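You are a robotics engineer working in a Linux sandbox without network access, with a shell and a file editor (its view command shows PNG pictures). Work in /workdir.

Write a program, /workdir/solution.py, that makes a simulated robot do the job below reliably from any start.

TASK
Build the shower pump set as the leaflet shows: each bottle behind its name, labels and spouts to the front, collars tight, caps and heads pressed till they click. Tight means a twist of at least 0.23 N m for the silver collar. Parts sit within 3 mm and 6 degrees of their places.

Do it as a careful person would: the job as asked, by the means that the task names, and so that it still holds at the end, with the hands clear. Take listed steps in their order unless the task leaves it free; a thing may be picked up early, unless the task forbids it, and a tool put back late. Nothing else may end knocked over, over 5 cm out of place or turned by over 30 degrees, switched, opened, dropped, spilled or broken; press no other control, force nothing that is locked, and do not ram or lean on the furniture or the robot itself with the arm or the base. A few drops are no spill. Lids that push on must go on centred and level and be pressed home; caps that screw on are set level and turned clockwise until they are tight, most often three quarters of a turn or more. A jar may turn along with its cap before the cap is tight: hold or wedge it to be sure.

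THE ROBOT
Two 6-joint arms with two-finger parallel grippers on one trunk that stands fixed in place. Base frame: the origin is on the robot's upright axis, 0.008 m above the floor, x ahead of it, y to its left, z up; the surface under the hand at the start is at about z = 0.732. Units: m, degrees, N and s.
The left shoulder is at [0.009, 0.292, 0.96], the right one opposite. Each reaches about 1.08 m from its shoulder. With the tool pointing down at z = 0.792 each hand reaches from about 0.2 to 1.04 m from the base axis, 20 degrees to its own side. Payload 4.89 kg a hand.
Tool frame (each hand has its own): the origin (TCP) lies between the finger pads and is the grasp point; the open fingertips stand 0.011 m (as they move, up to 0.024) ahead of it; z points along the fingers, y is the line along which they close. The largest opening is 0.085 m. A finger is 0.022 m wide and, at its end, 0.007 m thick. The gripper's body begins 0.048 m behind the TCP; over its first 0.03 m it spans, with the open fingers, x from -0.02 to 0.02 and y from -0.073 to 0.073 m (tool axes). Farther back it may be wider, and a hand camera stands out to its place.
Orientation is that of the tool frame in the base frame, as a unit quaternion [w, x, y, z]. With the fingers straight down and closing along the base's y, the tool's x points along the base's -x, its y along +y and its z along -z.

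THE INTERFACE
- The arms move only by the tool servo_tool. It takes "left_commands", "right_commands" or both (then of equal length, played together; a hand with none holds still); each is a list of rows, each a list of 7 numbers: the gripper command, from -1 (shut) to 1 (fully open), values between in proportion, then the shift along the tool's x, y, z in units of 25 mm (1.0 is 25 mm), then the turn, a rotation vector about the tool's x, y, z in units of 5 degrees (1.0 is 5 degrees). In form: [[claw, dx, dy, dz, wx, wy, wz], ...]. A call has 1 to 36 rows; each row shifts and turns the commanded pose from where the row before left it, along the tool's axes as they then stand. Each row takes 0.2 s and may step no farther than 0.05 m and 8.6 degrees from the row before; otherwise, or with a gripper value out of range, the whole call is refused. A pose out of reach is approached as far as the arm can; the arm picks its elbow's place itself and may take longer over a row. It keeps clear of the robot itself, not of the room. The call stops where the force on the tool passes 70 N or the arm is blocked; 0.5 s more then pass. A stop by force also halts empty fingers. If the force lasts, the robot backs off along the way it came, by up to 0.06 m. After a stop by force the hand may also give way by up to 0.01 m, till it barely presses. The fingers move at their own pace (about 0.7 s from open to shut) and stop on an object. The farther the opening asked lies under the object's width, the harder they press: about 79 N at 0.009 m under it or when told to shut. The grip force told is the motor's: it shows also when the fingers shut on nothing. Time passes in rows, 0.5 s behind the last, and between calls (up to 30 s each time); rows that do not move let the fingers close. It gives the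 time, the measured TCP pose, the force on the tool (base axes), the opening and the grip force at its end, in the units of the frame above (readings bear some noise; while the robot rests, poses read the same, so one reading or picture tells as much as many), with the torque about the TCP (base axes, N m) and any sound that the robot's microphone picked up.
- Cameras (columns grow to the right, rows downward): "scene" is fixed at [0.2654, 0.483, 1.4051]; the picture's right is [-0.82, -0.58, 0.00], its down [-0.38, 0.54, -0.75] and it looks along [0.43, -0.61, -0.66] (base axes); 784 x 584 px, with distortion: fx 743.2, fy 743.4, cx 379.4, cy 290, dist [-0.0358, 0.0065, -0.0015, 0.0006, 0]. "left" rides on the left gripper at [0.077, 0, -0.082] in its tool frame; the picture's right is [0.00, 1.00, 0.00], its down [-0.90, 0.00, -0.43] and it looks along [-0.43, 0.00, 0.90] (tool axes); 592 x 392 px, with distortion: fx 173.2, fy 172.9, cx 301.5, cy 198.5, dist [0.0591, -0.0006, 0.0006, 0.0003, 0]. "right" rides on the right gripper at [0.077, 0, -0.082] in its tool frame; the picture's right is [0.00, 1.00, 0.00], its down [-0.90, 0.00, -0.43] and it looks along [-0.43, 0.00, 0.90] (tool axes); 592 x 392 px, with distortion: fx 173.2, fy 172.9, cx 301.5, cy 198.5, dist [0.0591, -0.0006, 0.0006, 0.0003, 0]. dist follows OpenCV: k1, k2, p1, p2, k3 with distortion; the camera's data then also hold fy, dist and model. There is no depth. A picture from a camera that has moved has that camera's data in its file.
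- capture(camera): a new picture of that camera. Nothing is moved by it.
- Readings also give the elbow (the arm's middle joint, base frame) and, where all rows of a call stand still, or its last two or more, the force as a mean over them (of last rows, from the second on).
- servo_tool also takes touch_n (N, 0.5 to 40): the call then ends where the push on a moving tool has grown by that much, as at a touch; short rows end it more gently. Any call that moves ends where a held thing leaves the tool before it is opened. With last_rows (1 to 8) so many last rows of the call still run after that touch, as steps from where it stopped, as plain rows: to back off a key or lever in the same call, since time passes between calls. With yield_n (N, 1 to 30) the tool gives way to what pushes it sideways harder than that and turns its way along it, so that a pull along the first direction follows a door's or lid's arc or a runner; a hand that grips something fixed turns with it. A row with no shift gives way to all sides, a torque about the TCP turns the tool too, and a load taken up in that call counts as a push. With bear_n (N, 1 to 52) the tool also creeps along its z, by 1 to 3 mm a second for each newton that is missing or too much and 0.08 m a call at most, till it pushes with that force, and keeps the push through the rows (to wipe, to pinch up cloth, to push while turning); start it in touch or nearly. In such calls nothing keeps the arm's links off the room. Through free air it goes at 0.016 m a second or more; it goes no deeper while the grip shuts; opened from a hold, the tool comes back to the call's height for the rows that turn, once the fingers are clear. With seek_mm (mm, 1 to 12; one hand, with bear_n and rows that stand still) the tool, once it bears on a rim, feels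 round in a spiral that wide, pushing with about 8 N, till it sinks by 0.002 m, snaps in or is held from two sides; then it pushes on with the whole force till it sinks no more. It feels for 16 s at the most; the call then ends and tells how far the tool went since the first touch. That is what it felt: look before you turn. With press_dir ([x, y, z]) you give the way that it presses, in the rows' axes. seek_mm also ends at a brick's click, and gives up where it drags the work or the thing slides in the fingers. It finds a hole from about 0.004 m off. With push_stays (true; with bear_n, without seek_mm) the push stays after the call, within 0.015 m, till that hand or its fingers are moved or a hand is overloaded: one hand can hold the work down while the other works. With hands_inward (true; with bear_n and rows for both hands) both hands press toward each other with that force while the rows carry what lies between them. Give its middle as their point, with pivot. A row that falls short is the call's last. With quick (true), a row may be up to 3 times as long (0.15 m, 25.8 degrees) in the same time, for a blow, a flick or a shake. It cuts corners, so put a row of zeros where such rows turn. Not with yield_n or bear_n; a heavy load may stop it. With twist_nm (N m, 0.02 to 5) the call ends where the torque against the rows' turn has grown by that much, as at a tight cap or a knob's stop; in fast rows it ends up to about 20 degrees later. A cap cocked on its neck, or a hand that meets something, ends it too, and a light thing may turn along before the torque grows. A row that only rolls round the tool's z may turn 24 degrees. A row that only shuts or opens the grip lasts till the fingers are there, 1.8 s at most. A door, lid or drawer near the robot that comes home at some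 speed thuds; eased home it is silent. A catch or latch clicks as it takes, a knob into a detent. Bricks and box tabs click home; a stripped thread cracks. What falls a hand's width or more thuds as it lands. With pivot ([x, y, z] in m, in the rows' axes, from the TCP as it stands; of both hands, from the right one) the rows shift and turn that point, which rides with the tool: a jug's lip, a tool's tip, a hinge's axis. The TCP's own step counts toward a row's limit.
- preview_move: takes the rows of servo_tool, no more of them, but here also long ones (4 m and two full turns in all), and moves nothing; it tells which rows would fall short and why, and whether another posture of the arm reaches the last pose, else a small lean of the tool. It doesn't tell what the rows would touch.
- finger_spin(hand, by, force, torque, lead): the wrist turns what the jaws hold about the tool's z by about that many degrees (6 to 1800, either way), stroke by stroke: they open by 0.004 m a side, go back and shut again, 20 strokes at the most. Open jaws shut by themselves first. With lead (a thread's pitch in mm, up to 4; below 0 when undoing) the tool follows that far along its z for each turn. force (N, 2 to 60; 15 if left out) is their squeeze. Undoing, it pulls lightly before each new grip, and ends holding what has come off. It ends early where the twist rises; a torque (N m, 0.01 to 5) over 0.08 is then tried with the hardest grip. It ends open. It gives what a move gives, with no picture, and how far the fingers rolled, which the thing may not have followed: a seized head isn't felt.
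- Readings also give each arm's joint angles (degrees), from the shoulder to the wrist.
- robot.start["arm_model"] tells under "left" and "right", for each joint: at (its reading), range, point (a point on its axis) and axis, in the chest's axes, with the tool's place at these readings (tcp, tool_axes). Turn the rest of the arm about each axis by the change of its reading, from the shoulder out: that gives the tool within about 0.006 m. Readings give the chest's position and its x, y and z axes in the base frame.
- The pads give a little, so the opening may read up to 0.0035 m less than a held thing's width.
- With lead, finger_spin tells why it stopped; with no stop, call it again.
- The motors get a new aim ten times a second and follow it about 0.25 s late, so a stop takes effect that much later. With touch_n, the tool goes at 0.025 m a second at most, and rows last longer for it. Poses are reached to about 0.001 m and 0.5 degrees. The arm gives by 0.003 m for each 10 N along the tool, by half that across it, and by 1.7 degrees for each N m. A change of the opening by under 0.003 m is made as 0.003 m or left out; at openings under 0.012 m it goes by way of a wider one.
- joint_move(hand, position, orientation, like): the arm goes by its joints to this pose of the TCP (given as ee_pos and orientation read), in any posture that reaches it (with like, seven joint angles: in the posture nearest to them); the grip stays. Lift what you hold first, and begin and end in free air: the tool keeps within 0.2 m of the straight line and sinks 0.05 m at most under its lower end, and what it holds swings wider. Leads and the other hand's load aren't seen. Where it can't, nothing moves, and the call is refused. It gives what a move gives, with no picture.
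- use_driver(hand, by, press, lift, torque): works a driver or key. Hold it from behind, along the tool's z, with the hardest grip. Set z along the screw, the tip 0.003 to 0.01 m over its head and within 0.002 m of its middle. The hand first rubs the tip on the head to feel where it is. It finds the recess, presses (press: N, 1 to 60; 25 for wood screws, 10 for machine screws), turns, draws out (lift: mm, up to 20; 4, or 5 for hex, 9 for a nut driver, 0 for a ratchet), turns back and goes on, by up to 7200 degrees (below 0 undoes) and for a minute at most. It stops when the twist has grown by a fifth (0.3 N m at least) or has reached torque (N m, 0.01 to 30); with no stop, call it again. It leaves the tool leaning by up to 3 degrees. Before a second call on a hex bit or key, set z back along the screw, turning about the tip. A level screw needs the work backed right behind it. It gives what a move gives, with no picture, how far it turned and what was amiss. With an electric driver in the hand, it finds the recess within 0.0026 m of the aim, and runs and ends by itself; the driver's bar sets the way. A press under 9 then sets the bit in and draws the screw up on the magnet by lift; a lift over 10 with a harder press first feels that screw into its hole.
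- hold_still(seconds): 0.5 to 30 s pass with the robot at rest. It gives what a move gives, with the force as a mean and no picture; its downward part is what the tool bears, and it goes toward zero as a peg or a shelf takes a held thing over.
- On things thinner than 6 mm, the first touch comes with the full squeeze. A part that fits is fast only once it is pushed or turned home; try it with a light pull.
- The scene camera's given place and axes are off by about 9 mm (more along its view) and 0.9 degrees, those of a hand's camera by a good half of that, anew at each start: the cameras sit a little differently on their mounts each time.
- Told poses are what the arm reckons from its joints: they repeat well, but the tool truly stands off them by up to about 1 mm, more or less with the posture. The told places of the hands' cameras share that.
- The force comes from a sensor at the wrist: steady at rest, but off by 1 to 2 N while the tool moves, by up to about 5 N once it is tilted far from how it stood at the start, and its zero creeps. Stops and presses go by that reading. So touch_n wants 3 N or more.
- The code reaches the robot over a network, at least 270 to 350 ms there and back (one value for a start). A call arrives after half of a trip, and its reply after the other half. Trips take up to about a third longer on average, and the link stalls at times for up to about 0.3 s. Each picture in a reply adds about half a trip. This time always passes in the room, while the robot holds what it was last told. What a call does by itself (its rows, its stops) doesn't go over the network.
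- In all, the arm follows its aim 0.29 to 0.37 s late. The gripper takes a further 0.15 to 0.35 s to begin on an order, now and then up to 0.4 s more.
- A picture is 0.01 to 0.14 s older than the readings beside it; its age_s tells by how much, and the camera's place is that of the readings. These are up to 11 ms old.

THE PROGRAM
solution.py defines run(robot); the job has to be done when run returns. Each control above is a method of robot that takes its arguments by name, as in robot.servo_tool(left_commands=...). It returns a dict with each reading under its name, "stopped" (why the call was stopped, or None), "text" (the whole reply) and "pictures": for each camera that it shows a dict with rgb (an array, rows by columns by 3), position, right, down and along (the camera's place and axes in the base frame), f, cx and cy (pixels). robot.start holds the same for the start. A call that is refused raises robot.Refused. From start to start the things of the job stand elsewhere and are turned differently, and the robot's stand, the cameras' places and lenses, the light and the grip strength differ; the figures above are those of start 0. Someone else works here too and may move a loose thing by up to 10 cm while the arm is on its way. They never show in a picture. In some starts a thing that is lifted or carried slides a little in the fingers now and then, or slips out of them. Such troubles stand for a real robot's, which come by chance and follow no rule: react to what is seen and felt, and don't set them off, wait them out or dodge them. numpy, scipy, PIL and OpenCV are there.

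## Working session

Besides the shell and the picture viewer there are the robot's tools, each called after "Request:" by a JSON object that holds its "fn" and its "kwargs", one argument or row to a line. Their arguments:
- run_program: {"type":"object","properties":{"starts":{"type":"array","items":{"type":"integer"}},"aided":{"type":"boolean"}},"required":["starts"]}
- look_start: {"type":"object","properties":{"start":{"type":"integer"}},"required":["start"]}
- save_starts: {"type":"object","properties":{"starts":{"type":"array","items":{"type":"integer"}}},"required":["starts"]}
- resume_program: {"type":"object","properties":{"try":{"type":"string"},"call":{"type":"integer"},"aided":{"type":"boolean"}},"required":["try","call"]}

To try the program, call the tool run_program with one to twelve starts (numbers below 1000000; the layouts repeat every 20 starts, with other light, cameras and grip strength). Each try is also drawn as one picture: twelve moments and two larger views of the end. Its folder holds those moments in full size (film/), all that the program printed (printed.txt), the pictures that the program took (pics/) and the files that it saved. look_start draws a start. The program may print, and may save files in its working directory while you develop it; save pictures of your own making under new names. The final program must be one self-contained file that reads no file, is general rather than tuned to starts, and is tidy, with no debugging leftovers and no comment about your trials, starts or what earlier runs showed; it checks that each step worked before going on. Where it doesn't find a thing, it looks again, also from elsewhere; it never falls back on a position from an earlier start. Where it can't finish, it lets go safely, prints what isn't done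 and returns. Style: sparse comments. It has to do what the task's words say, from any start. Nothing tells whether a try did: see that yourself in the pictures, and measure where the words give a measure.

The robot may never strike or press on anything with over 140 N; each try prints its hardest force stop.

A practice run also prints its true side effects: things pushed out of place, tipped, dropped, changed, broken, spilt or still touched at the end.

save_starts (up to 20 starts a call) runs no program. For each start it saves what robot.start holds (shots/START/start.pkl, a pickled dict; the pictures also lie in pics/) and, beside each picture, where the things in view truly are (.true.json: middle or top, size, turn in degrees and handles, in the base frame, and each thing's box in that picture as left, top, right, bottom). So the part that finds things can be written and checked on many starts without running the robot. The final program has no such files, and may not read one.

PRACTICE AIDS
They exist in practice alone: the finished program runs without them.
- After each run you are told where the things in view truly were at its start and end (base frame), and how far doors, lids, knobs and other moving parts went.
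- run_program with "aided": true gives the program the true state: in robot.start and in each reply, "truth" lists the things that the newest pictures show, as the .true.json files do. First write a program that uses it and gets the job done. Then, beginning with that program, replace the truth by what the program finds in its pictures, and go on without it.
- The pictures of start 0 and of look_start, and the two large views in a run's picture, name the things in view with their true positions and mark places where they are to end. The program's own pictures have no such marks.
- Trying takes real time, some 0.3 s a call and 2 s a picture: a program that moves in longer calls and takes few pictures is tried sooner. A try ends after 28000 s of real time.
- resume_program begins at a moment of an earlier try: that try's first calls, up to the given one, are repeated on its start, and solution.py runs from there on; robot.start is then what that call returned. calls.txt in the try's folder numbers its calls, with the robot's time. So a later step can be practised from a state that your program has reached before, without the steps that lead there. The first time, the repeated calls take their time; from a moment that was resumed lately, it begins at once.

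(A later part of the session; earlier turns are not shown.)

```bash
cd /workdir && cat src/a_shapes.py src/b_vision.py
```

```text
"""Builds the shower pump set: finds the parts with the hand cameras and fits them in the leaflet's order."""
import collections
import contextlib
import copy
import functools
import itertools

import cv2
import numpy as np
from scipy import fft, ndimage
from scipy.spatial import ConvexHull
from scipy.spatial.transform import Rotation

MM = 0.001
X, Y, UP = np.eye(3)
SIDES = {'left': 1, 'right': -1}


def turn(degrees, axis=UP):
    return Rotation.from_rotvec(np.radians(degrees) * np.asarray(axis, float)).as_matrix()


def unit(v):
    return v / np.maximum(np.linalg.norm(v, axis=-1, keepdims=True), 1e-12)


def wrap(degrees):
    return (degrees + 180) % 360 - 180


def heading(v):
    return np.degrees(np.arctan2(v[1], v[0]))


class Pose:
    def __init__(self, p=(0, 0, 0), R=np.eye(3)):
        self.p, self.R = np.array(p, float), R

    def __matmul__(self, other):
        return Pose(self.p + self.R @ other.p, self.R @ other.R)

    def inverse(self):
        return Pose(-self.p @ self.R, self.R.T)

    def to_world(self, points):
        return points @ self.R.T + self.p

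    def to_local(self, points):
        return (points - self.p) @ self.R

    def shifted(self, by):
        return Pose(self.p + by, self.R)

    def raised(self, by):
        return self.shifted(by * UP)

    def nudged(self, twist):
        return self @ Pose(twist[:3], Rotation.from_rotvec(twist[3:]).as_matrix())

    @property
    def yaw(self):
        return heading(self.R[:, 0])

    @property
    def tilt(self):
        return np.degrees(np.arccos(np.clip(self.R[2, 2], -1, 1)))


# Shapes, in mm for a set of nominal size. The front of every part is its -y side.

def oblong(half_x, half_y, z, corner=0.0, x=0.0, y=0.0):
    n = 6 if corner else 1
    angle = (np.arange(4 * n) + 0.5) * np.pi / (2 * n)
    way = np.c_[np.cos(angle), np.sin(angle)]
    flat = np.sign(way) * [half_x - corner, half_y - corner] + way * corner / np.cos(angle[0]) + [x, y]
    return np.c_[flat, np.full(4 * n, z)]


def circle(radius, z, x=0.0, y=0.0):
    return oblong(radius, radius, z, radius, x, y)


def block(half_x, half_y, bottom, top, **place):
    return np.r_[oblong(half_x, half_y, bottom, **place), oblong(half_x, half_y, top, **place)]


def lathe(*profile, **place):
    return np.vstack([circle(radius, z, **place) for radius, z in profile])


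def front_patch(half_x, bottom, top, y, x=0.0):
    return oblong(half_x, (top - bottom) / 2, y, x=x, y=(top + bottom) / 2)[:, [0, 2, 1]]


class Shape:
    """Convex pieces and outlines drawn on their faces, sampled as edge points."""

    def __init__(self, pieces, outlines=(), spacing=2.5):
        self.pieces = [piece * MM for piece in pieces]
        self.corners = np.vstack(self.pieces)
        self.planes, edges = [], []
        for piece in self.pieces:
            hull = ConvexHull(piece)
            self.planes.append(np.unique(hull.equations.round(6), axis=0))
            normals = hull.equations[:, :3]
            for face, k in np.ndindex(hull.neighbors.shape):
                other = hull.neighbors[face, k]
                bend = normals[face] @ normals[other]
                if face < other and bend < 0.9999:
                    edges.append((*piece[np.delete(hull.simplices[face], k)], normals[face], normals[other], bend < 0.6))
        for line in outlines:
            normal = unit(np.cross(line[1] - line[0], line[2] - line[1]))
            edges += [(a * MM, b * MM, normal, normal, True) for a, b in zip(line, np.roll(line, -1, axis=0))]
        rows = []
        for a, b, left, right, sharp in edges:
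            length = np.linalg.norm(b - a)
            n = max(1, round(length / (spacing * MM)))
            rows += [(*a + (b - a) * (i + 0.5) / n, *(b - a) / n, *left, *right, sharp) for i in range(n)]
        rows = np.array(rows)
        self.points, self.steps, self.left, self.right = np.hsplit(rows[:, :12], 4)
        self.sharp = rows[:, 12] > 0
        self.middle = (self.corners.min(0) + self.corners.max(0)) / 2
        self.core = self.middle + (self.points[::5] - self.middle) * 0.85


SLOT_X, POST_X, RACK_X = (-62, 0, 62), (-110, 110), (-45, 0, 45)
ROW_Y, RECESS_Y, RACK_TOP = 34, -36, 125.5
LABEL, ABOVE_LABEL = front_patch(18, 29, 82, -23.8), front_patch(16, 86, 96, -23.8)
NAME_TAGS = [front_patch(27, 3, 12, -66.1, x) for x in SLOT_X]
SHAPES = {
    'stand': Shape([block(125, 34, 0, 18, y=-32), block(125, 32, 0, 36, y=ROW_Y)]
                   + [lathe((5.8, 36), (5.8, 113.5), x=x, y=ROW_Y) for x in POST_X]
                   + [lathe((3.5, 113.5), (3.5, 134), x=x, y=ROW_Y) for x in POST_X],
                   [oblong(25, 25, 36, x=x, y=ROW_Y) for x in SLOT_X], 4),
    'tray': Shape([block(94.5, 20.7, 0, 16.3, corner=4)], [oblong(92, 18.2, 16.3, 2)], 4),
    'grate': Shape([block(90.6, 16.4, 2, 7), lathe((6.8, 7), (6.8, 23.5))],
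                   [oblong(3.2, 11.6, 7, x=14.47 * (k - 5.5)) for k in range(12)], 4),
    'bottle': Shape([np.r_[block(23.7, 23.7, 0, 97, corner=6.7), oblong(22, 22, 99, 5)], lathe((11.7, 99), (11.7, 123.5))],
                    [circle(9.4, 123.5), LABEL], 4),
    'plate': Shape([block(125, 23, 0, 10)], [circle(13.3, 10, x) for x in SLOT_X] + [circle(4.4, 10, x) for x in POST_X], 4),
    'cap': Shape([lathe((9.3, 0), (9.3, 16), (8, 18.5), (3.5, 20.5))], [circle(3.6, 0)[::-1]]),
    'pump': Shape([lathe((11.5, 0), (11.5, 2.7)), lathe((7, 2.7), (7, 28)), lathe((3.6, 28), (3.6, 38)),
                   lathe((6, -28), (6, 0)), lathe((2.7, -109), (2.7, -28))]),
    'collar': Shape([lathe((15.8, 0), (15.6, 15.6))], [circle(7.4, 15.6), circle(12.7, 0)[::-1]]),
    'head': Shape([lathe((10.8, 0), (10.8, 18), (8.8, 20)),
                   np.r_[block(3.8, 18, 14.5, 18.2, y=-27.8), block(2.8, 18, 13.5, 19.2, y=-27)]], [circle(3.7, 0)[::-1]]),
    'rack': Shape([block(75, 20, 118, RACK_TOP), block(75, 39, 0, 10)] + [block(4, 20, 10, 118, x=x) for x in (-71, 71)], spacing=5),
    'leaflet': Shape([np.r_[block(195, 85, 0, 5, y=85), block(195, 10, 0, 255, y=155)]], spacing=20),
    'edge': Shape([block(195, 0.3, 0, 1)], spacing=4),
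}
SYMMETRY = dict(stand=360, head=360, tray=180, grate=180, plate=180, rack=180, edge=180, bottle=90, cap=0, pump=0, collar=0)
# The ways in which a part that has fallen may lie.
RESTS = {
    'grate': [turn(123, X)],
    'bottle': [turn(90, X)],
    'cap': [turn(88, X), turn(180, X)],
    'pump': [turn(85.5, X), turn(100, X)],
    'collar': [turn(90, X), turn(180, X)],
    'head': [turn(9, X) @ turn(90, Y), turn(9, X) @ turn(-90, Y), turn(180, Y)],
}


class Thing:
    def __init__(self, kind, pose, scale):
        self.kind, self.shape, self.pose, self.scale = kind, SHAPES[kind], pose, scale
        self.colours = collections.defaultdict(list)
        self.lost = self.fallen = False

    def to_world(self, points):
        return self.pose.to_world(np.asarray(points) * self.scale)

    def to_local(self, points):
        return self.pose.to_local(points) / self.scale

    @property
    def corners(self):
        return self.to_world(self.shape.corners)

    @property
    def middle(self):
        return self.to_world(self.shape.middle)

    @property
    def shows_turn(self):
        return self.fallen or SYMMETRY[self.kind] > 0

    def resting(self, position, R, z):
        """The pose in which its middle is over a position and its lowest point at a height."""
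        middle, low = R @ self.shape.middle * self.scale, (self.shape.corners @ R[2]).min() * self.scale
        return Pose([*(position - middle)[:2], z - low], R)

    def edges(self, eye):
        """Points on the contours and creases that face the eye, and the steps between them."""
        shape = self.shape
        sight = self.to_local(eye) - shape.points
        left, right = (sight * shape.left).sum(1) > 0, (sight * shape.right).sum(1) > 0
        shown = np.where(shape.sharp, left | right, left ^ right)
        return self.to_world(shape.points[shown]), shape.steps[shown] @ self.pose.R.T * self.scale

    def contains(self, points):
        local = self.to_local(points)
        return np.any([(local @ planes[:, :3].T + planes[:, 3]).max(1) < 0 for planes in self.shape.planes], axis=0)

    def share_in(self, other):
        return np.linalg.norm(self.pose.p - other.pose.p) < 0.3 and other.contains(self.to_world(self.shape.core)).mean()

    def overlaps(self, other):
        return self.share_in(other) > 0.25 if self.lost else self.share_in(other) + other.share_in(self) > 0

    def hides(self, points, eye, margin):
        start, end = self.to_local(points), self.to_local(eye)
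        hidden = np.zeros(len(points), bool)
        way = unit(start - end)
        for piece, planes in zip(self.shape.pieces, self.shape.planes):
            middle = piece.mean(0) - end
            radius = np.linalg.norm(np.ptp(piece, axis=0)) * 0.6 + margin
            near = np.flatnonzero(middle @ middle - (way @ middle) ** 2 < radius ** 2)
            if len(near):
                a = start[near] @ planes[:, :3].T + planes[:, 3] - margin
                b = planes[:, :3] @ end + planes[:, 3] - margin
                cut = a / (a - b + 1e-12)
                enter, leave = np.where(a > b, cut, 0).max(1), np.where(a > b, 1, cut).min(1)
                hidden[near] |= np.maximum(enter, 0) < np.minimum(leave, 1)
        return hidden


def place(group, pose):
    """Moves a group of things as one, so that the first has this pose."""
    change = pose @ group[0].pose.inverse()
    for thing in group:
        thing.pose = change @ thing.pose
        thing.pose.R = Rotation.from_matrix(thing.pose.R).as_matrix()


def fingertip(gap):
    """How far the fingertips stand ahead of the TCP."""
    return -0.03315 + np.sqrt(0.05715 ** 2 - (gap / 2 - 0.0058) ** 2)


def hand_boxes(gap):
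    """The hand as boxes (x0, x1, y0, y1, z0, z1) in tool axes, each mirrored in y."""
    pad, tip = gap / 2 / MM, fingertip(gap) / MM
    elbow = 62 + pad / 4
    boxes = [(-11.5, 11.5, pad, pad + 7.5, tip - 38, tip), (-7.5, 7.5, pad + 7, pad + 14, tip - 38, tip - 6),
             (-16, 16, pad - 2, pad + 24, -48, tip - 38), (-19.5, 19.5, pad - 8, pad + 13, -48, tip - 42),
             (-19.5, 19.5, 0, 44, -107, -48), (-14, 14, 0, (pad + 28 + elbow) / 2, -60, tip - 54),
             (-14, 14, 0, elbow + 1, -97, -52), (-39, 39, 0, 39, -200, -107), (-57, -30, 0, 25, -125, -86),
             (39, 105, 0, 15, -130, -78), (-65, 65, 0, 65, -300, -182)]
    return np.array(boxes) * MM


# Seeing

class View:
    """A hand camera's picture. `mount` corrects the told camera pose and is shared by that camera's views."""

    def __init__(self, picture, mount, tool, gap):
        self.rgb, self.mount, self.tool, self.gap = np.asarray(picture['rgb']), mount, tool, gap
        u, _, vt = np.linalg.svd(np.array([picture['right'], picture['down'], picture['along']]).T)
        self.told = Pose(picture['position'], u @ vt)
        self.focal = np.array([picture['f'], picture.get('fy', picture['f'])])
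        self.centre = np.array([picture['cx'], picture['cy']]) - 0.5
        self.dist = np.array(picture.get('dist', np.zeros(5)), float)

    @property
    def camera(self):
        return self.told.nudged(self.mount)

    def project(self, points):
        q = self.camera.to_local(points)
        depth = np.maximum(q[..., 2], 1e-4)
        x, y = q[..., 0] / depth, q[..., 1] / depth
        r2 = x * x + y * y
        k1, k2, p1, p2, k3 = self.dist
        grow = r2 * (k1 + r2 * (k2 + r2 * k3))
        bend = np.stack([x * grow + 2 * p1 * x * y + p2 * (r2 + 2 * x * x),
                         y * grow + 2 * p2 * x * y + p1 * (r2 + 2 * y * y)], -1)
        return (np.stack([x, y], -1) + bend * (r2 < 7)[..., None]) * self.focal + self.centre

    def open_area(self):
        """1 where the hand doesn't block the picture."""
        mask = np.zeros(self.rgb.shape[:2], np.uint8)
        mask[2:-2, 2:-2] = 1
        for box, side in itertools.product(hand_boxes(self.gap)[:7], (1, -1)):
            inner = box[2] and max(box[2], min(self.gap / 2, 13 * MM))
            corners = np.array(list(itertools.product(box[0:2], (inner * side, box[3] * side), box[4:6])))
            pixels = np.clip(self.project(self.tool.to_world(corners)), -3000, 3000)
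            cv2.fillConvexPoly(mask, cv2.convexHull(pixels.round().astype(np.int32)), 0)
        return cv2.erode(mask, np.ones((5, 5), np.uint8)).astype(np.float32)

    def slopes(self):
        smooth = cv2.GaussianBlur(self.rgb.astype(np.float32), (0, 0), 0.6)
        return [cv2.Scharr(smooth, -1, dx, 1 - dx, scale=1 / 32) for dx in (1, 0)]


def sample(image, pixels):
    return cv2.remap(image, pixels.astype(np.float32), None, cv2.INTER_LINEAR)


class Match:
    """Edge points of a model in one view, and the picture's edges along each point's normal."""
    OFFSETS = np.arange(-12, 12.1, 0.5)

    def __init__(self, view, points, steps):
        self.points, self.pull, self.weight = points, np.zeros((0, 3)), np.zeros(0)
        self.peaks = self.trust = np.zeros((0, 5))
        if not len(points):
            return
        pixels = view.project(points)
        rates = np.stack([view.project(points + 1e-5 * axis) - pixels for axis in np.eye(3)], 1) / 1e-5
        along = np.einsum('nk,nkj->nj', steps, rates)
        normal = unit(along[:, ::-1] * [1, -1])
        self.pull = np.einsum('nkj,nj->nk', rates, normal)
        self.weight = np.minimum(np.linalg.norm(along, axis=1) / 4, 1)
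        spots = pixels[:, None] + self.OFFSETS[:, None] * normal[:, None]
        gx, gy = (sum(sample(slope, spots + k * along[:, None]) for k in (-0.35, 0, 0.35)) / 3 for slope in view.slopes)
        nx, ny = normal.T[:, :, None, None]
        across, aside = np.linalg.norm(gx * nx + gy * ny, axis=2), np.linalg.norm(gx * ny - gy * nx, axis=2)
        before, here, after = across[:, :-2], across[:, 1:-1], across[:, 2:]
        strength = np.maximum(here - 1.5 * aside[:, 1:-1], 0) * (here > before) * (here >= after)
        place = self.OFFSETS[1:-1] + 0.25 * np.clip((after - before) / np.maximum(2 * here - before - after, 1e-6), -1, 1)
        best = np.argsort(-strength, axis=1)[:, :5]
        self.peaks, strength = np.take_along_axis(place, best, 1), np.take_along_axis(strength, best, 1)
        self.trust = strength ** 2 / (strength ** 2 + 25) * np.sqrt(strength / (strength[:, :1] + 1e-6))

    def rates(self, frame):
        """Pixels moved along each normal for each unit of a twist in that frame."""
        return np.c_[self.pull @ frame.R, np.cross(self.points - frame.p, self.pull) @ frame.R]

    @property
    def hits(self):
        return self.weight @ (self.trust * np.exp(-0.5 * self.peaks ** 2)).max(1)


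def visible(points, thing, view, others):
    shown, eye = sample(view.open_area, view.project(points)[None])[0] > 0.99, view.camera.p
    for other in {thing, *others}:
        if shown.any() and (thing.kind, other.kind) != ('grate', 'tray'):
            shown[shown] = ~other.hides(points[shown], eye, -0.3 * MM if other is thing else MM)
    return shown


def match(thing, view, others):
    points, steps = thing.edges(view.camera.p)
    shown = visible(points, thing, view, others)
    return Match(view, points[shown], steps[shown])


def settle(matches, rates, so_far, search):
    """The step, in units of the prior's spread, that best lays the edge points on edges."""
    peaks, trust, weight = (np.concatenate([getattr(m, key) for m in matches]) for key in ('peaks', 'trust', 'weight'))

    def closeness(step, blur):
        return trust * np.exp(-0.5 * ((peaks - (rates @ step)[:, None]) / blur) ** 2)

    def merit(step, blur):
        return weight @ closeness(step, blur).max(1) - (0.3 + 0.01 * weight.sum()) * ((so_far + step) ** 2).sum()

    def descend(step):
        for blur in (2, 1.6, 1.3, 1, 0.8, 0.7, 0.6, 0.6)[0 if search else 3:]:
            share = closeness(step, blur)
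            share *= (weight / (share.sum(1) + 0.1))[:, None]
            step = np.linalg.solve(rates.T * share.sum(1) @ rates + 0.5 * np.eye(len(step)),
                                   rates.T @ (share * peaks).sum(1) - 0.5 * so_far)
        return step

    guesses = np.random.default_rng(0).normal(size=(search, len(so_far)))
    starts = [0 * so_far] + sorted(guesses, key=lambda step: -merit(step, 1.5))[:4]
    return max(map(descend, starts), key=lambda step: merit(step, 0.8))


def spread(x=0.0, y=0.0, z=0.0, roll=0.0, pitch=0.0, yaw=0.0):
    return np.r_[np.array([x, y, z]) * MM, np.radians([roll, pitch, yaw])]


def fit(group, views, others, slack, frame=None):
    """Lays a rigid group onto its edges in the views; returns the share of edges found and the first thing's pose."""
    others, group = [thing for thing in others if thing not in group], [copy.copy(thing) for thing in group]
    frame, total = frame or group[0].pose, np.zeros(6)
    for search in (200, 0):
        matches = [match(thing, view, others + group) for thing in group for view in views]
        if sum(m.weight.sum() for m in matches) < 3:
            return 0.0, group[0].pose
        step = settle(matches, np.vstack([m.rates(frame) for m in matches]) * slack, total, search)
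        total += step
        place(group, frame.nudged(step * slack) @ frame.inverse() @ group[0].pose)
        frame = frame.nudged(step * slack)
    return sum(m.hits for m in matches) / sum(m.weight.sum() for m in matches), group[0].pose


HAND_OUTLINE = MM * np.array([
    [(4, 42.6, 11.1), (-8, 42.6, 10.9)], [(-10.9, 42.5, 6), (-11.1, 42.5, -22)],
    [(6.5, 66.1, -32.6), (6.5, 61.9, -31)], [(12.2, 73.1, -40.7), (12.1, 71.4, -55.1)],
    [(9.7, 14, -48), (9.7, 8.3, -48)], [(9.7, 6, -48.5), (9.7, 1.2, -49.8)]])


def fit_mount(views, slack):
    """Corrects a camera's mount until the open hand's outline lies where its pictures show it."""
    view = copy.copy(views[0])
    vars(view).pop('slopes', None)
    told = [v.tool.inverse() @ v.told for v in views]
    view.told = Pose(np.mean([t.p for t in told], 0), Rotation.from_matrix([t.R for t in told]).mean().as_matrix())
    view.rgb = np.mean([v.rgb for v in views], 0)
    lines = np.r_[HAND_OUTLINE, HAND_OUTLINE * [1, -1, 1]]
    points = np.linspace(lines[:, 0], lines[:, 1], 10).reshape(-1, 3)
    steps = np.tile((lines[:, 1] - lines[:, 0]) / 10, (10, 1))
    if not view.mount.any():
        slope = np.hypot(*view.slopes).sum(2) / (view.rgb.sum(2) + 60)
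        shifts = np.mgrid[-18:18:1.5, -18:18:1.5, -30:30:1.5].reshape(3, -1).T * MM
        pixels = view.project(points - (shifts @ view.told.R.T)[:, None])
        view.mount[:3] = shifts[np.sqrt(sample(cv2.GaussianBlur(slope, (0, 0), 2), pixels)).sum(1).argmax()]
    total = np.zeros(6)
    for search in (1, 0, 0):
        found = Match(view, points, steps)
        found.weight[:] = 10
        step = settle([found], -found.rates(view.camera) * slack, total, search)
        total += step
        view.mount += step * slack


def calibrate(things, views, table):
    """Fits the things, their common size, the table's height and the camera mounts together; returns that height."""
    mounts = list({id(view.mount): view.mount for view in views}.values())
    slack = np.array([spread(5, 5, yaw=5)] * len(things) + [spread(0.05, 0.05, 0.05, 0.3, 0.3, 0.3)] * len(mounts))
    slack = np.r_[slack.ravel(), 0.03, 0.005]
    for search in (1, 0, 0):
        matches, rates = [], []
        for view, thing in itertools.product(views, things):
            found = match(thing, view, things)
            own, camera = found.rates(thing.pose), -found.rates(view.camera)
            growth = (found.pull * (found.points - [*thing.pose.p[:2], table])).sum(1)
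            rates.append(np.column_stack([own * (t is thing) for t in things] + [camera * (m is view.mount) for m in mounts]
                                         + [growth, found.pull[:, 2]]))
            matches.append(found)
        *twists, growth, rise = settle(matches, np.vstack(rates) * slack, 0 * slack, search) * slack
        twists = np.reshape(twists, (-1, 6))
        for thing, twist in zip(things, twists):
            thing.pose = thing.pose.nudged(twist).raised(rise + growth * (thing.pose.p[2] - table))
            thing.scale *= 1 + growth
        for mount, twist in zip(mounts, twists[len(things):]):
            mount += twist
        table += rise
    return table


class Overhead:
    """The edges of several views laid onto level planes over an area (x0, x1, y0, y1)."""
    STEP = 2 * MM

    def __init__(self, views, area):
        self.views, self.origin, self.levels = views, np.array(area[::2]), {}
        self.size = [fft.next_fast_len(int(np.ptp(span) / self.STEP)) for span in (area[:2], area[2:])]
        self.xy = self.origin + np.dstack(np.indices(self.size)) * self.STEP

    def pictures(self, z):
        coarse = cv2.resize(np.dstack([self.xy, np.full(self.size, z)]), [n // 3 for n in self.size[::-1]])
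        for view in self.views:
            sight = view.camera.p - coarse
            detail = sight[..., 2] ** 2 / np.linalg.norm(sight, axis=2) ** 4
            maps = cv2.resize(np.dstack([view.project(coarse), detail]).astype(np.float32), self.size[::-1])
            yield sample(view.rgb, maps[..., :2]).astype(np.float32), sample(view.open_area, maps[..., :2]) * maps[..., 2]

    def edges(self, z):
        """Edge strength, with twice the edge normal's angle as its phase."""
        total, weights = 0, 0.3
        for flat, weight in self.pictures(z):
            gx, gy = (cv2.Sobel(flat, -1, dy, 1 - dy, scale=1 / 8) for dy in (0, 1))
            edge = ((gx + 1j * gy) ** 2).sum(2)
            total, weights = total + weight * edge / (abs(edge) + 60), weights + weight
        return total / weights

    def spectrum(self, z):
        key = round(z / (2 * MM))
        if key not in self.levels:
            self.levels[key] = fft.fft2(ndimage.gaussian_filter(self.edges(key * 2 * MM), 0.7))
        return self.levels[key]

    def search(self, thing, count):
        """The best places and turns for a thing that keeps its height and its lean."""
        points, steps = thing.edges(thing.pose.p + 100 * UP)
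        flat = (points[:, :2] - thing.pose.p[:2]) @ [1, 1j] / self.STEP
        along = steps[:, :2] @ [1, 1j]
        share = abs(along) / abs(along).sum()
        level = np.round((points[:, 2].max() - points[:, 2]) / (8 * MM))
        groups = [level == k for k in set(level) if share[level == k].sum() > 0.12]
        period = SYMMETRY[thing.kind] if thing.pose.tilt % 180 < 1 else 360
        best, best_yaw = np.full(self.size, -1.0), np.zeros(self.size)
        for yaw in np.arange(0, period + 0.1, min(120 / abs(flat).max(), 8)):
            spin, total = np.exp(1j * np.radians(yaw)), 0
            for group in groups:
                template, spots = np.zeros(self.size, np.complex64), np.round(flat[group] * spin)
                np.add.at(template, (spots.real.astype(int), spots.imag.astype(int)),
                          -share[group] * np.exp(2j * np.angle(along[group] * spin)))
                total = total + self.spectrum(points[group, 2].mean()) * fft.fft2(template).conj()
            score = fft.ifft2(total).real
            best_yaw[score > best] = yaw
            best = np.maximum(best, score)
        peaks = best == ndimage.maximum_filter(best, 9)
        return [(score, Pose([*xy, thing.pose.p[2]], turn(yaw) @ thing.pose.R)) for score, xy, yaw in
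                sorted(zip(best[peaks], self.xy[peaks], best_yaw[peaks]), key=lambda peak: -peak[0])[:count]]


def sightings(group, overhead, others, count):
    """Likely poses of a group that keeps its height and lean, best first, each with the share of edges found."""
    group, found = [copy.copy(thing) for thing in group], []
    for score, pose in overhead.search(group[0], 400):
        place(group, pose)
        if len(found) < count and not any(group[0].overlaps(other) for other in others):
            shown, pose = fit(group, overhead.views, others, spread(2, 2, yaw=3), Pose(pose.p))
            found.append((shown + score, shown, pose))
    return [entry[1:] for entry in sorted(found, key=lambda entry: -entry[0])]


def landings(group, views, others, table, area, perches=()):
    """Where a group may have come to lie, in any of its ways, best first, each with the share of edges found."""
    group, overhead = [copy.copy(thing) for thing in group], Overhead(views, area)
    thing, found = group[0], []
    for R in [turn(0)] * (thing.kind != 'pump') + RESTS.get(thing.kind, []):
        place(group, thing.resting(thing.pose.p, R, table))
        for shown, pose in sightings(group, overhead, others, 4):
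            place(group, pose)
            propped = fit(group, views, others, spread(1, 1, 3, 4, 4, 1), Pose(thing.middle))
            found.append((propped[0] - 0.08, propped[1]) if propped[0] - 0.08 > shown else (shown, pose))
    for pose in perches:
        place(group, pose)
        found.append(fit(group, views, others, spread(1, 1, yaw=3 * thing.shows_turn)))
    if thing.kind == 'bottle':
        found = [entry for entry in found if same_hue(thing, entry[1], views)]
    return sorted(found, key=lambda entry: -entry[0])


def straight_edge(views, area, z, scales):
    """The longest clear edge in an area, as a pose that faces the robot and a scale."""
    overhead = Overhead(views, area)
    (_, pose), scale = max(((overhead.search(Thing('edge', Pose(z * UP), scale), 1)[0], scale) for scale in scales),
                           key=lambda entry: entry[0][0] * entry[1] ** 0.6)
    return Pose(pose.p, turn(pose.yaw % 180 - 180)), scale


def tint(thing, patch, view, others):
    """The hue (log colour less its mean) of a patch on a thing, or None where the view doesn't show it."""
    inner = patch.mean(0) + (patch - patch.mean(0)) * 0.7
    points = thing.to_world(MM * np.linspace(np.linspace(*inner[:2], 7), np.linspace(*inner[:1:-1], 7), 5).reshape(-1, 3))
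    outward = thing.pose.R @ unit(np.cross(patch[1] - patch[0], patch[2] - patch[1]))
    if unit(view.camera.p - points.mean(0)) @ outward < 0.25:
        return None
    shown = visible(points, thing, view, others)
    if shown.mean() < 0.4:
        return None
    colour = np.log(np.median(sample(view.rgb, view.project(points[shown])[None])[0], axis=0) + 5)
    return colour - colour.mean()


def note_colours(things, view):
    """Keeps the hues of the stand's names and of the bottles, and how pale each side of a bottle is."""
    for thing in things:
        if thing.kind == 'stand':
            for slot, tag in enumerate(NAME_TAGS):
                hue = tint(thing, tag, view, things)
                if hue is not None:
                    thing.colours[slot].append(hue[0] - hue[2])
        if thing.kind == 'bottle':
            for yaw in range(0, 360, 90):
                body, label = (tint(thing, patch @ turn(yaw), view, things) for patch in (ABOVE_LABEL, LABEL))
                if body is not None and label is not None:
                    thing.colours[yaw].append((body - label) @ unit(body))
                    thing.colours['body'].append(body[0] - body[2])


def forget_label(thing):
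    if thing.kind == 'bottle':
        thing.colours = collections.defaultdict(list, body=thing.colours['body'])


def same_hue(bottle, pose, views):
    twin = Thing('bottle', pose, bottle.scale)
    for view in views:
        note_colours([twin], view)
    return abs(np.median(twin.colours['body'] or np.inf) - np.median(bottle.colours['body'])) < 0.45


def label_turn(bottle):
    """The turn that brings the label to the front: the palest side, or one not yet seen if none is pale."""
    return max(range(0, 360, 90), key=lambda yaw: np.median(bottle.colours[yaw] or 0.1))
```

```bash
cd /workdir && cat src/c_arm.py src/d_plan.py
```

```text
# Moving

DOWN = np.diag([-1.0, 1.0, -1.0])
BALL = lathe((55, 0), (45, -32), (22, -52))[::2] * MM
WIDE = 0.085
SINK = 8 * MM  # the most in one row, so that a force stop comes in time
GIVE = 0.3 * MM  # for each newton


class Trouble(Exception):
    """A step failed in a way that another attempt may put right."""


def upright(position, yaw):
    return Pose(position, turn(yaw) @ DOWN)


def tool_yaw(tool):
    return heading(tool.R[:, 1]) - 90


class Arm:
    def __init__(self, robot, name, readings):
        self.robot, self.name, self.side, self.readings = robot, name, SIDES[name], readings
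        self.base = np.add(readings['chest position'], readings['arm_model'][name]['point'][0])
        self.opening, self.mount, self.load = WIDE, np.zeros(6), []

    def read(self, key):
        return np.array(self.readings[f'{self.name}_{key}'])

    @property
    def pose(self):
        return Pose(self.read('ee_pos'), Rotation.from_quat(np.roll(self.read('orientation'), -1)).as_matrix())

    def look(self):
        picture = self.robot.capture(camera=self.name)['pictures'][self.name]
        return View(picture, self.mount, self.pose, self.read('finger_gap'))

    def wrist(self, tool):
        """The wrist's first joint as seen from the arm's base, the link that follows it, and the way the arm points."""
        centre = tool.p - 0.242 * tool.R[:, 2] - self.base
        azimuth = np.arctan2(centre[1], centre[0]) + self.side * np.arcsin(min(0.1333 / np.hypot(*centre[:2]), 1))
        outward = np.array([np.cos(azimuth), np.sin(azimuth), 0])
        link = 0.0997 * unit(tool.R[:, 2] @ outward * UP - tool.R[2, 2] * outward)
        return centre - link, link, outward

    def bulk(self, tool):
        """Points on the wrist's housings."""
        joint, link, outward = self.wrist(tool)
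        centres = np.r_[[joint + link], np.linspace(joint, joint @ outward * outward + joint[2] * UP, 3)]
        return (self.base + centres[:, None] + BALL).reshape(-1, 3)

    def posture(self, tool):
        """How much higher the tool could go (below 0 if out of reach), the arm's heading and the wrist's roll."""
        joint, link, outward = self.wrist(tool)
        highest = np.sqrt(max(0.8 ** 2 - (joint @ outward) ** 2, 0))
        headroom = highest - joint[2] if max(-joint[2], 0) < highest and joint @ outward > 0.15 else -1.0
        return headroom, heading(outward), heading(-link @ tool.R)

    def strain(self, tool, rise):
        """The cost of working at a pose that is left by rising that far."""
        (headroom, _, roll), (joint, _, outward) = self.posture(tool), self.wrist(tool)
        if headroom < rise or abs(roll) > 160 or tool.tilt < 120:
            return np.inf
        return 30 * max(rise + 0.12 - headroom, 0) + 100 * max(0.26 - joint @ outward, 0)

    def line(self, start, end, fractions):
        """Poses between two others, turning the way that doesn't wind the wrist past its stop."""
        ends = []
        for tool in (start, end):
            _, azimuth, roll = self.posture(tool)
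            lean = unit(np.cross(tool.R[:, 2], UP)) * np.arccos(np.clip(-tool.R[2, 2], -1, 1))
            yaw = tool_yaw(Pose(R=Rotation.from_rotvec(-lean).as_matrix() @ tool.R))
            ends.append(np.r_[tool.p, lean, azimuth + roll + wrap(yaw - azimuth - roll)])
        between = ends[0] + np.outer(fractions, ends[1] - ends[0])
        return [Pose(v[:3], Rotation.from_rotvec(v[3:6]).as_matrix() @ turn(v[6]) @ DOWN) for v in between]

    def span(self, start, end):
        """The least number of rows from one pose to another."""
        first = start.inverse() @ self.line(start, end, [0.1])[0]
        return 10 * max(np.linalg.norm(first.p) / 0.045, Rotation.from_matrix(first.R).magnitude() / np.radians(7.5))

    def leg(self, start, end, pace=1.0):
        """Poses a row apart that ease away from the start and in to the end."""
        rows = np.arange(np.ceil(self.span(start, end) / pace + 1)) + 0.5
        speed = np.minimum(np.minimum(rows, rows[::-1]), 1.5)
        return self.line(start, end, speed.cumsum() / speed.sum())

    def row(self, shift=(0, 0, 0), degrees=(0, 0, 0)):
        return np.r_[np.clip(2 * self.opening / WIDE - 1, -1, 1), np.divide(shift, 0.025), np.divide(degrees, 5)].tolist()

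    def rows(self, path):
        poses = [self.pose]
        for pose in path:
            count = int(max(self.span(poses[-1], pose) / 1.08, (poses[-1].p[2] - pose.p[2]) / SINK)) + 1
            poses += self.line(poses[-1], pose, np.arange(1, count + 1) / count)
        steps = [a.inverse() @ b for a, b in zip(poses, poses[1:])]
        return [self.row(step.p, Rotation.from_matrix(step.R).as_rotvec(degrees=True)) for step in steps]

    def servo(self, rows, **limits):
        """Plays the rows; returns whether one of the limits ended them."""
        for first in range(0, len(rows), 36):
            before = self.pose
            reply = self.robot.servo_tool(**{f'{self.name}_commands': rows[first:first + 36]}, **limits)
            self.readings.update(reply)
            self.readings['sounds'].append(reply.get('heard'))
            stopped = reply['stopped'] or ''
            if self.load:
                place(self.load, self.pose @ before.inverse() @ self.load[0].pose)
            if 'left the tool' in stopped and self.load:
                self.load[0].lost, self.load = True, []
                raise Trouble('the part slipped out')
            if 'out of reach' in reply['text'] or 'passed its limit' in stopped or 'left the tool' in stopped or stopped and not limits:
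                raise Trouble(stopped or 'a pose was out of reach')
            if stopped:
                return True
        return False

    def go(self, pose, pace=0.6):
        self.servo(self.rows(self.leg(self.pose, pose, pace)))

    def feel(self, pose, step=2.5 * MM, force=5):
        """Moves slowly to a pose; returns whether a touch ended the move."""
        count = int(np.linalg.norm(pose.p - self.pose.p) / step) + 1
        return self.servo(self.rows(self.line(self.pose, pose, np.arange(1, count + 1) / count)), touch_n=force)

    def grip(self, opening):
        self.opening = max(opening, 0)
        self.servo([self.row()])

    def align(self, goal, point):
        """Brings a point of the tool over its place at the goal, in shrinking steps because of the joints' play."""
        for gain in (0.8, 0.5, 0.35):
            here = self.pose.to_world(point)
            error, twist = (goal.to_world(point) - here)[:2], wrap(tool_yaw(goal) - tool_yaw(self.pose))
            if np.linalg.norm(error) < 0.4 * MM and abs(twist) < 0.3:
                break
            self.servo(self.rows([Pose(here + [*(gain * error), -MM], turn(gain * twist)) @ self.pose.shifted(-here)]))


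# Planning

Grip = collections.namedtuple('Grip', 'width z squeeze yaws y', defaults=(range(0, 360, 15), 0))
GRIPS = {
    'stand': Grip(7.2, 25, 10, (0, 180), 5.5),
    'tray': Grip(41.6, 8, 3, (0, 180)),
    'grate': Grip(13.6, 9, 5),
    'bottle': Grip(23.8, 106, 5),
    'plate': Grip(46, 2, 6, (0, 180)),
    'cap': Grip(18.6, 4.5, 9),
    'pump': Grip(14, 9, 4),
    'collar': Grip(31.6, 5, 6),
    'head': Grip(21.6, 4, 9, (70, 80, 90, 100, 110, 250, 260, 270, 280, 290)),
}
FALLEN_GRIPS = {
    'grate': Grip(5, 4.5, 5, y=8),
    'bottle': Grip(47.4, 70, 5),
    'cap': Grip(18.6, 12.5, 6),
    'pump': Grip(14, 20, 7),
    'collar': Grip(31.6, 10.5, 6),
    'head': Grip(56.6, 16, 5, y=-17.5),
}
PLAY = 10 * MM
HEADWAY = 20 * MM


def grip_on(thing):
    return (FALLEN_GRIPS if thing.fallen else GRIPS)[thing.kind]


def width(thing):
    return grip_on(thing).width * MM * thing.scale


def fallen_grasps(thing):
    """Grasps that lean towards the side that a quarter turn will bring to the top, or any way if it is only moved."""
    grip, (_, spout, top) = grip_on(thing), thing.pose.R.T
    pinch, floor = thing.to_world(np.array([0, grip.y, grip.z]) * MM), thing.corners[:, 2].min()
    if thing.kind == 'grate':
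        return [(0, Pose(thing.pose.to_local(pinch), turn(90, X) @ turn(yaw))) for yaw in (0, 180)]
    ways = [heading(top)] if top[2] > -0.7 else heading(spout) + np.arange(90, 450, 180 if thing.kind == 'head' else 45)
    found = []
    for way, lean, yaw in itertools.product(ways, (-30, 0, 35, 55), (0, 180)):
        tips = pinch - turn(way) @ X * lean * MM / 8
        tips[2] = max(floor + 2 * MM, pinch[2] - 9 * MM) + 11 * MM * np.sin(np.radians(abs(lean)))
        tool = Pose(tips, turn(way) @ turn(lean, Y) @ turn(yaw) @ DOWN) @ Pose(-fingertip(width(thing)) * UP)
        found.append((abs(lean) / 30, thing.pose.inverse() @ tool))
    return found


def rolls(thing, grasp):
    """The ways in which a fallen thing may be set down from a grasp, each with a cost."""
    back, top = -(thing.pose @ grasp).R[:, 2], thing.pose.R[:, 2]
    yield 20, thing.pose.R
    if thing.kind == 'grate' or back[2] < 0.85:
        angle = 62 if thing.kind == 'grate' else thing.pose.tilt if top[2] > -0.7 else 90
        yield 0, turn(angle, unit(np.cross(back, UP))) @ thing.pose.R


def grasps(thing):
    """Tool poses in the thing's frame, each with the cost of its lean."""
    grip = GRIPS[thing.kind]
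    for yaw, lean in itertools.product(grip.yaws, [0] if thing.kind == 'collar' else range(-40, 41, 10)):
        corner = 8 * np.cos(np.radians(lean)) + 11 * np.sin(np.radians(abs(lean)))
        pad = Pose(np.array([0, grip.y * thing.scale, grip.z * thing.scale + corner]) * MM,
                   turn(yaw) @ DOWN @ turn(lean, Y))
        yield abs(lean / 10) ** 1.4, pad @ Pose((8 * MM - fingertip(width(thing))) * UP)


def hand_points(gap):
    """Points on the fingers and on the rest of the hand."""
    clouds = []
    for k, box in enumerate(hand_boxes(gap).reshape(-1, 3, 2)):
        spacing = (4 if k < 2 else 8 if k < 10 else 16) * MM
        grid = np.array(list(itertools.product(*(np.linspace(a, b, int((b - a) / spacing) + 2) for a, b in box))))
        grid = grid[np.isclose(grid[:, :, None], box).any((1, 2))]
        clouds.append(np.r_[grid, grid * [1, -1, 1]])
    return np.vstack(clouds[:2]), np.vstack(clouds[2:])


def cloud(things):
    return np.vstack([np.zeros((0, 3))] + [thing.to_world(thing.shape.points) for thing in things])


class Clutter:
    """A height map of things on the table, widened by each of several margins."""
    STEP, ORIGIN, SIZE = 2 * MM, np.array([0.1, -0.9]), (650, 900)
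    MARGINS, COSTS = (1, 2, 3, 5, 9), np.array([np.inf, 12, 4, 2, 0.7])

    def __init__(self, things, table):
        heights = np.full(self.SIZE, table, np.float32)
        for thing in things:
            for piece in thing.shape.pieces:
                hull = ConvexHull(thing.to_world(piece))
                (i0, j0), (i1, j1) = self.cells(hull.min_bound), self.cells(hull.max_bound)
                xy = self.ORIGIN + np.dstack(np.mgrid[i0:i1 + 1, j0:j1 + 1]) * self.STEP
                rim, roof = ConvexHull(hull.points[:, :2]).equations, hull.equations[hull.equations[:, 2] > 0.2]
                inside = (xy @ rim[:, :2].T + rim[:, 2]).max(2) < 0
                top = (-(xy @ roof[:, :2].T + roof[:, 3]) / roof[:, 2]).min(2)
                heights[i0:i1 + 1, j0:j1 + 1] = np.maximum(heights[i0:i1 + 1, j0:j1 + 1], top * inside)
        discs = [cv2.getStructuringElement(cv2.MORPH_ELLIPSE, (2 * margin + 1,) * 2) for margin in self.MARGINS]
        self.maps = np.array([cv2.dilate(heights, disc) for disc in discs])

    def cells(self, points):
        return np.clip(np.round((points[..., :2] - self.ORIGIN) / self.STEP), 0, np.subtract(self.SIZE, 1)).astype(int)

    def depths(self, points):
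        """For each margin, how far the points have to rise to be clear."""
        i, j = self.cells(points).T
        return (self.maps[:, i, j] - points[:, 2]).max(1)

    def rise(self, points):
        return max(self.depths(points)[-1] + HEADWAY, 0)

    def crowding(self, points):
        return self.COSTS[self.depths(points) > 0].sum()


def cheapest(options, extra):
    """Of (cost, option) pairs, the option whose cost plus its extra cost is least, or None if none can be done."""
    best, choice = np.inf, None
    for cost, option in sorted(options, key=lambda pair: pair[0]):
        if cost >= best:
            break
        cost += extra(option)
        if cost < best:
            best, choice = cost, option
    return choice


def route(arm, end, clutter, cruise, pace):
    """A path that rises, crosses over the clutter no lower than `cruise` where reach allows, and sinks to the end."""
    start = arm.pose
    points = np.vstack([*hand_points(max(arm.opening, arm.read('finger_gap'))), start.to_local(cloud(arm.load))])

    @functools.cache
    def crossing(via):
        path = [start] + (arm.leg(start, via, pace) + arm.leg(via, end, pace) if via else arm.leg(start, end, pace))
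        floor, ceiling = [], []
        for pose in path:
            away = min(np.linalg.norm((pose.p - other.p)[:2]) + 0.05 * np.linalg.norm(pose.R - other.R) for other in (start, end))
            floor.append(pose.p[2] + HEADWAY + clutter.depths(np.r_[pose.to_world(points), arm.bulk(pose)])[min(int(away / 0.012) + 1, 4)])
            ceiling.append(pose.p[2] + arm.posture(pose)[0] + HEADWAY / 2)
        level, pinch = max(*floor, cruise), max(*np.subtract(floor, ceiling), 0) / 2
        path = [Pose([*pose.p[:2], min(max(pose.p[2], level), top + pinch)], pose.R) for pose, top in zip(path, ceiling)]
        return 200 * (level - cruise) / pace ** 3 + 5000 * pinch if pinch < 0.75 * HEADWAY else np.inf, path

    shifts = [0 * UP] + [turn(yaw)[:, 0] * 0.12 for yaw in range(0, 360, 45)]
    vias = [Pose(p + shift, R) for p in np.linspace(start.p, end.p, 3) for shift in shifts for R in (start.R, end.R)]
    options = [(arm.span(start, end), False)] + [(arm.span(start, via) + arm.span(via, end) + 5, via) for via in vias]
    via = cheapest(options, lambda via: crossing(via)[0])
    if via is None:
        raise Trouble('there is no clear way')
    path = crossing(via)[1]
    return arm.leg(start, path[0], 0.7 * pace) + path + path[-1:] + arm.leg(path[-1], end, 0.7 * pace)


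def propped(thing, table):
    return thing.pose.p[2] > table + 2.5 * MM


def free_spots(thing, others, edge, arms):
    """Poses on the table for a thing, each with a cost for being far from the arms and close to other things."""
    near = [other.to_world(other.shape.points[::2]) for other in others]
    points, firsts = np.vstack(near), np.cumsum([0] + [len(n) for n in near[:-1]])
    wanted = np.array([dict(head=0.085, cap=0.06, collar=0.06).get(other.kind, 0.05) for other in others])
    outline = thing.shape.corners * thing.scale
    is_stand = thing.kind == 'stand'
    wanted += 0.04 * (not is_stand)
    tall = thing.shape.pieces[1] * thing.scale if is_stand else outline
    work = np.array([(x, ROW_Y, 0) for x in SLOT_X]) * MM * thing.scale * is_stand

    def gaps(pose, box):
        local = pose.to_local(points)[:, :2]
        return np.minimum.reduceat(np.linalg.norm(local - np.clip(local, box.min(0)[:2], box.max(0)[:2]), axis=1), firsts)

    def awkwardness(pose):
        far = sum(np.maximum(np.linalg.norm((pose.to_world(work) - arm.base)[:, :2], axis=1) - 0.82, 0).sum() for arm in arms)
        return 150 * far + 20 * (np.maximum(1 - gaps(pose, tall) / wanted, 0) ** 2).sum()

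    spots = [(awkwardness(thing.pose), thing.pose)] if is_stand and not propped(thing, edge.p[2]) else []
    step, side, yaws = (0.015, 0.25, range(-90, 91, 15)) if np.ptp(outline[:, 0]) > 0.1 else (0.06, 0.45, [0])
    for x, y, yaw in itertools.product(np.arange(0.44, 0.78, step), np.arange(-side, side, step), yaws):
        pose = Pose([x, y, edge.p[2]], turn(thing.pose.yaw + yaw))
        inset, room = edge.to_local(pose.to_world(outline))[:, 1].min(), gaps(pose, outline)
        if inset > 0.02 and room.min() > 0.015:
            effort = 2 + 10 * np.linalg.norm(pose.p - thing.pose.p) + abs(yaw) / 15 + 50 * max(0.06 - inset, 0)
            spots.append((effort + awkwardness(pose) + 200 * np.maximum(0.04 - room, 0).sum(), pose))
    return sorted(spots, key=lambda spot: spot[0])[:40]
```

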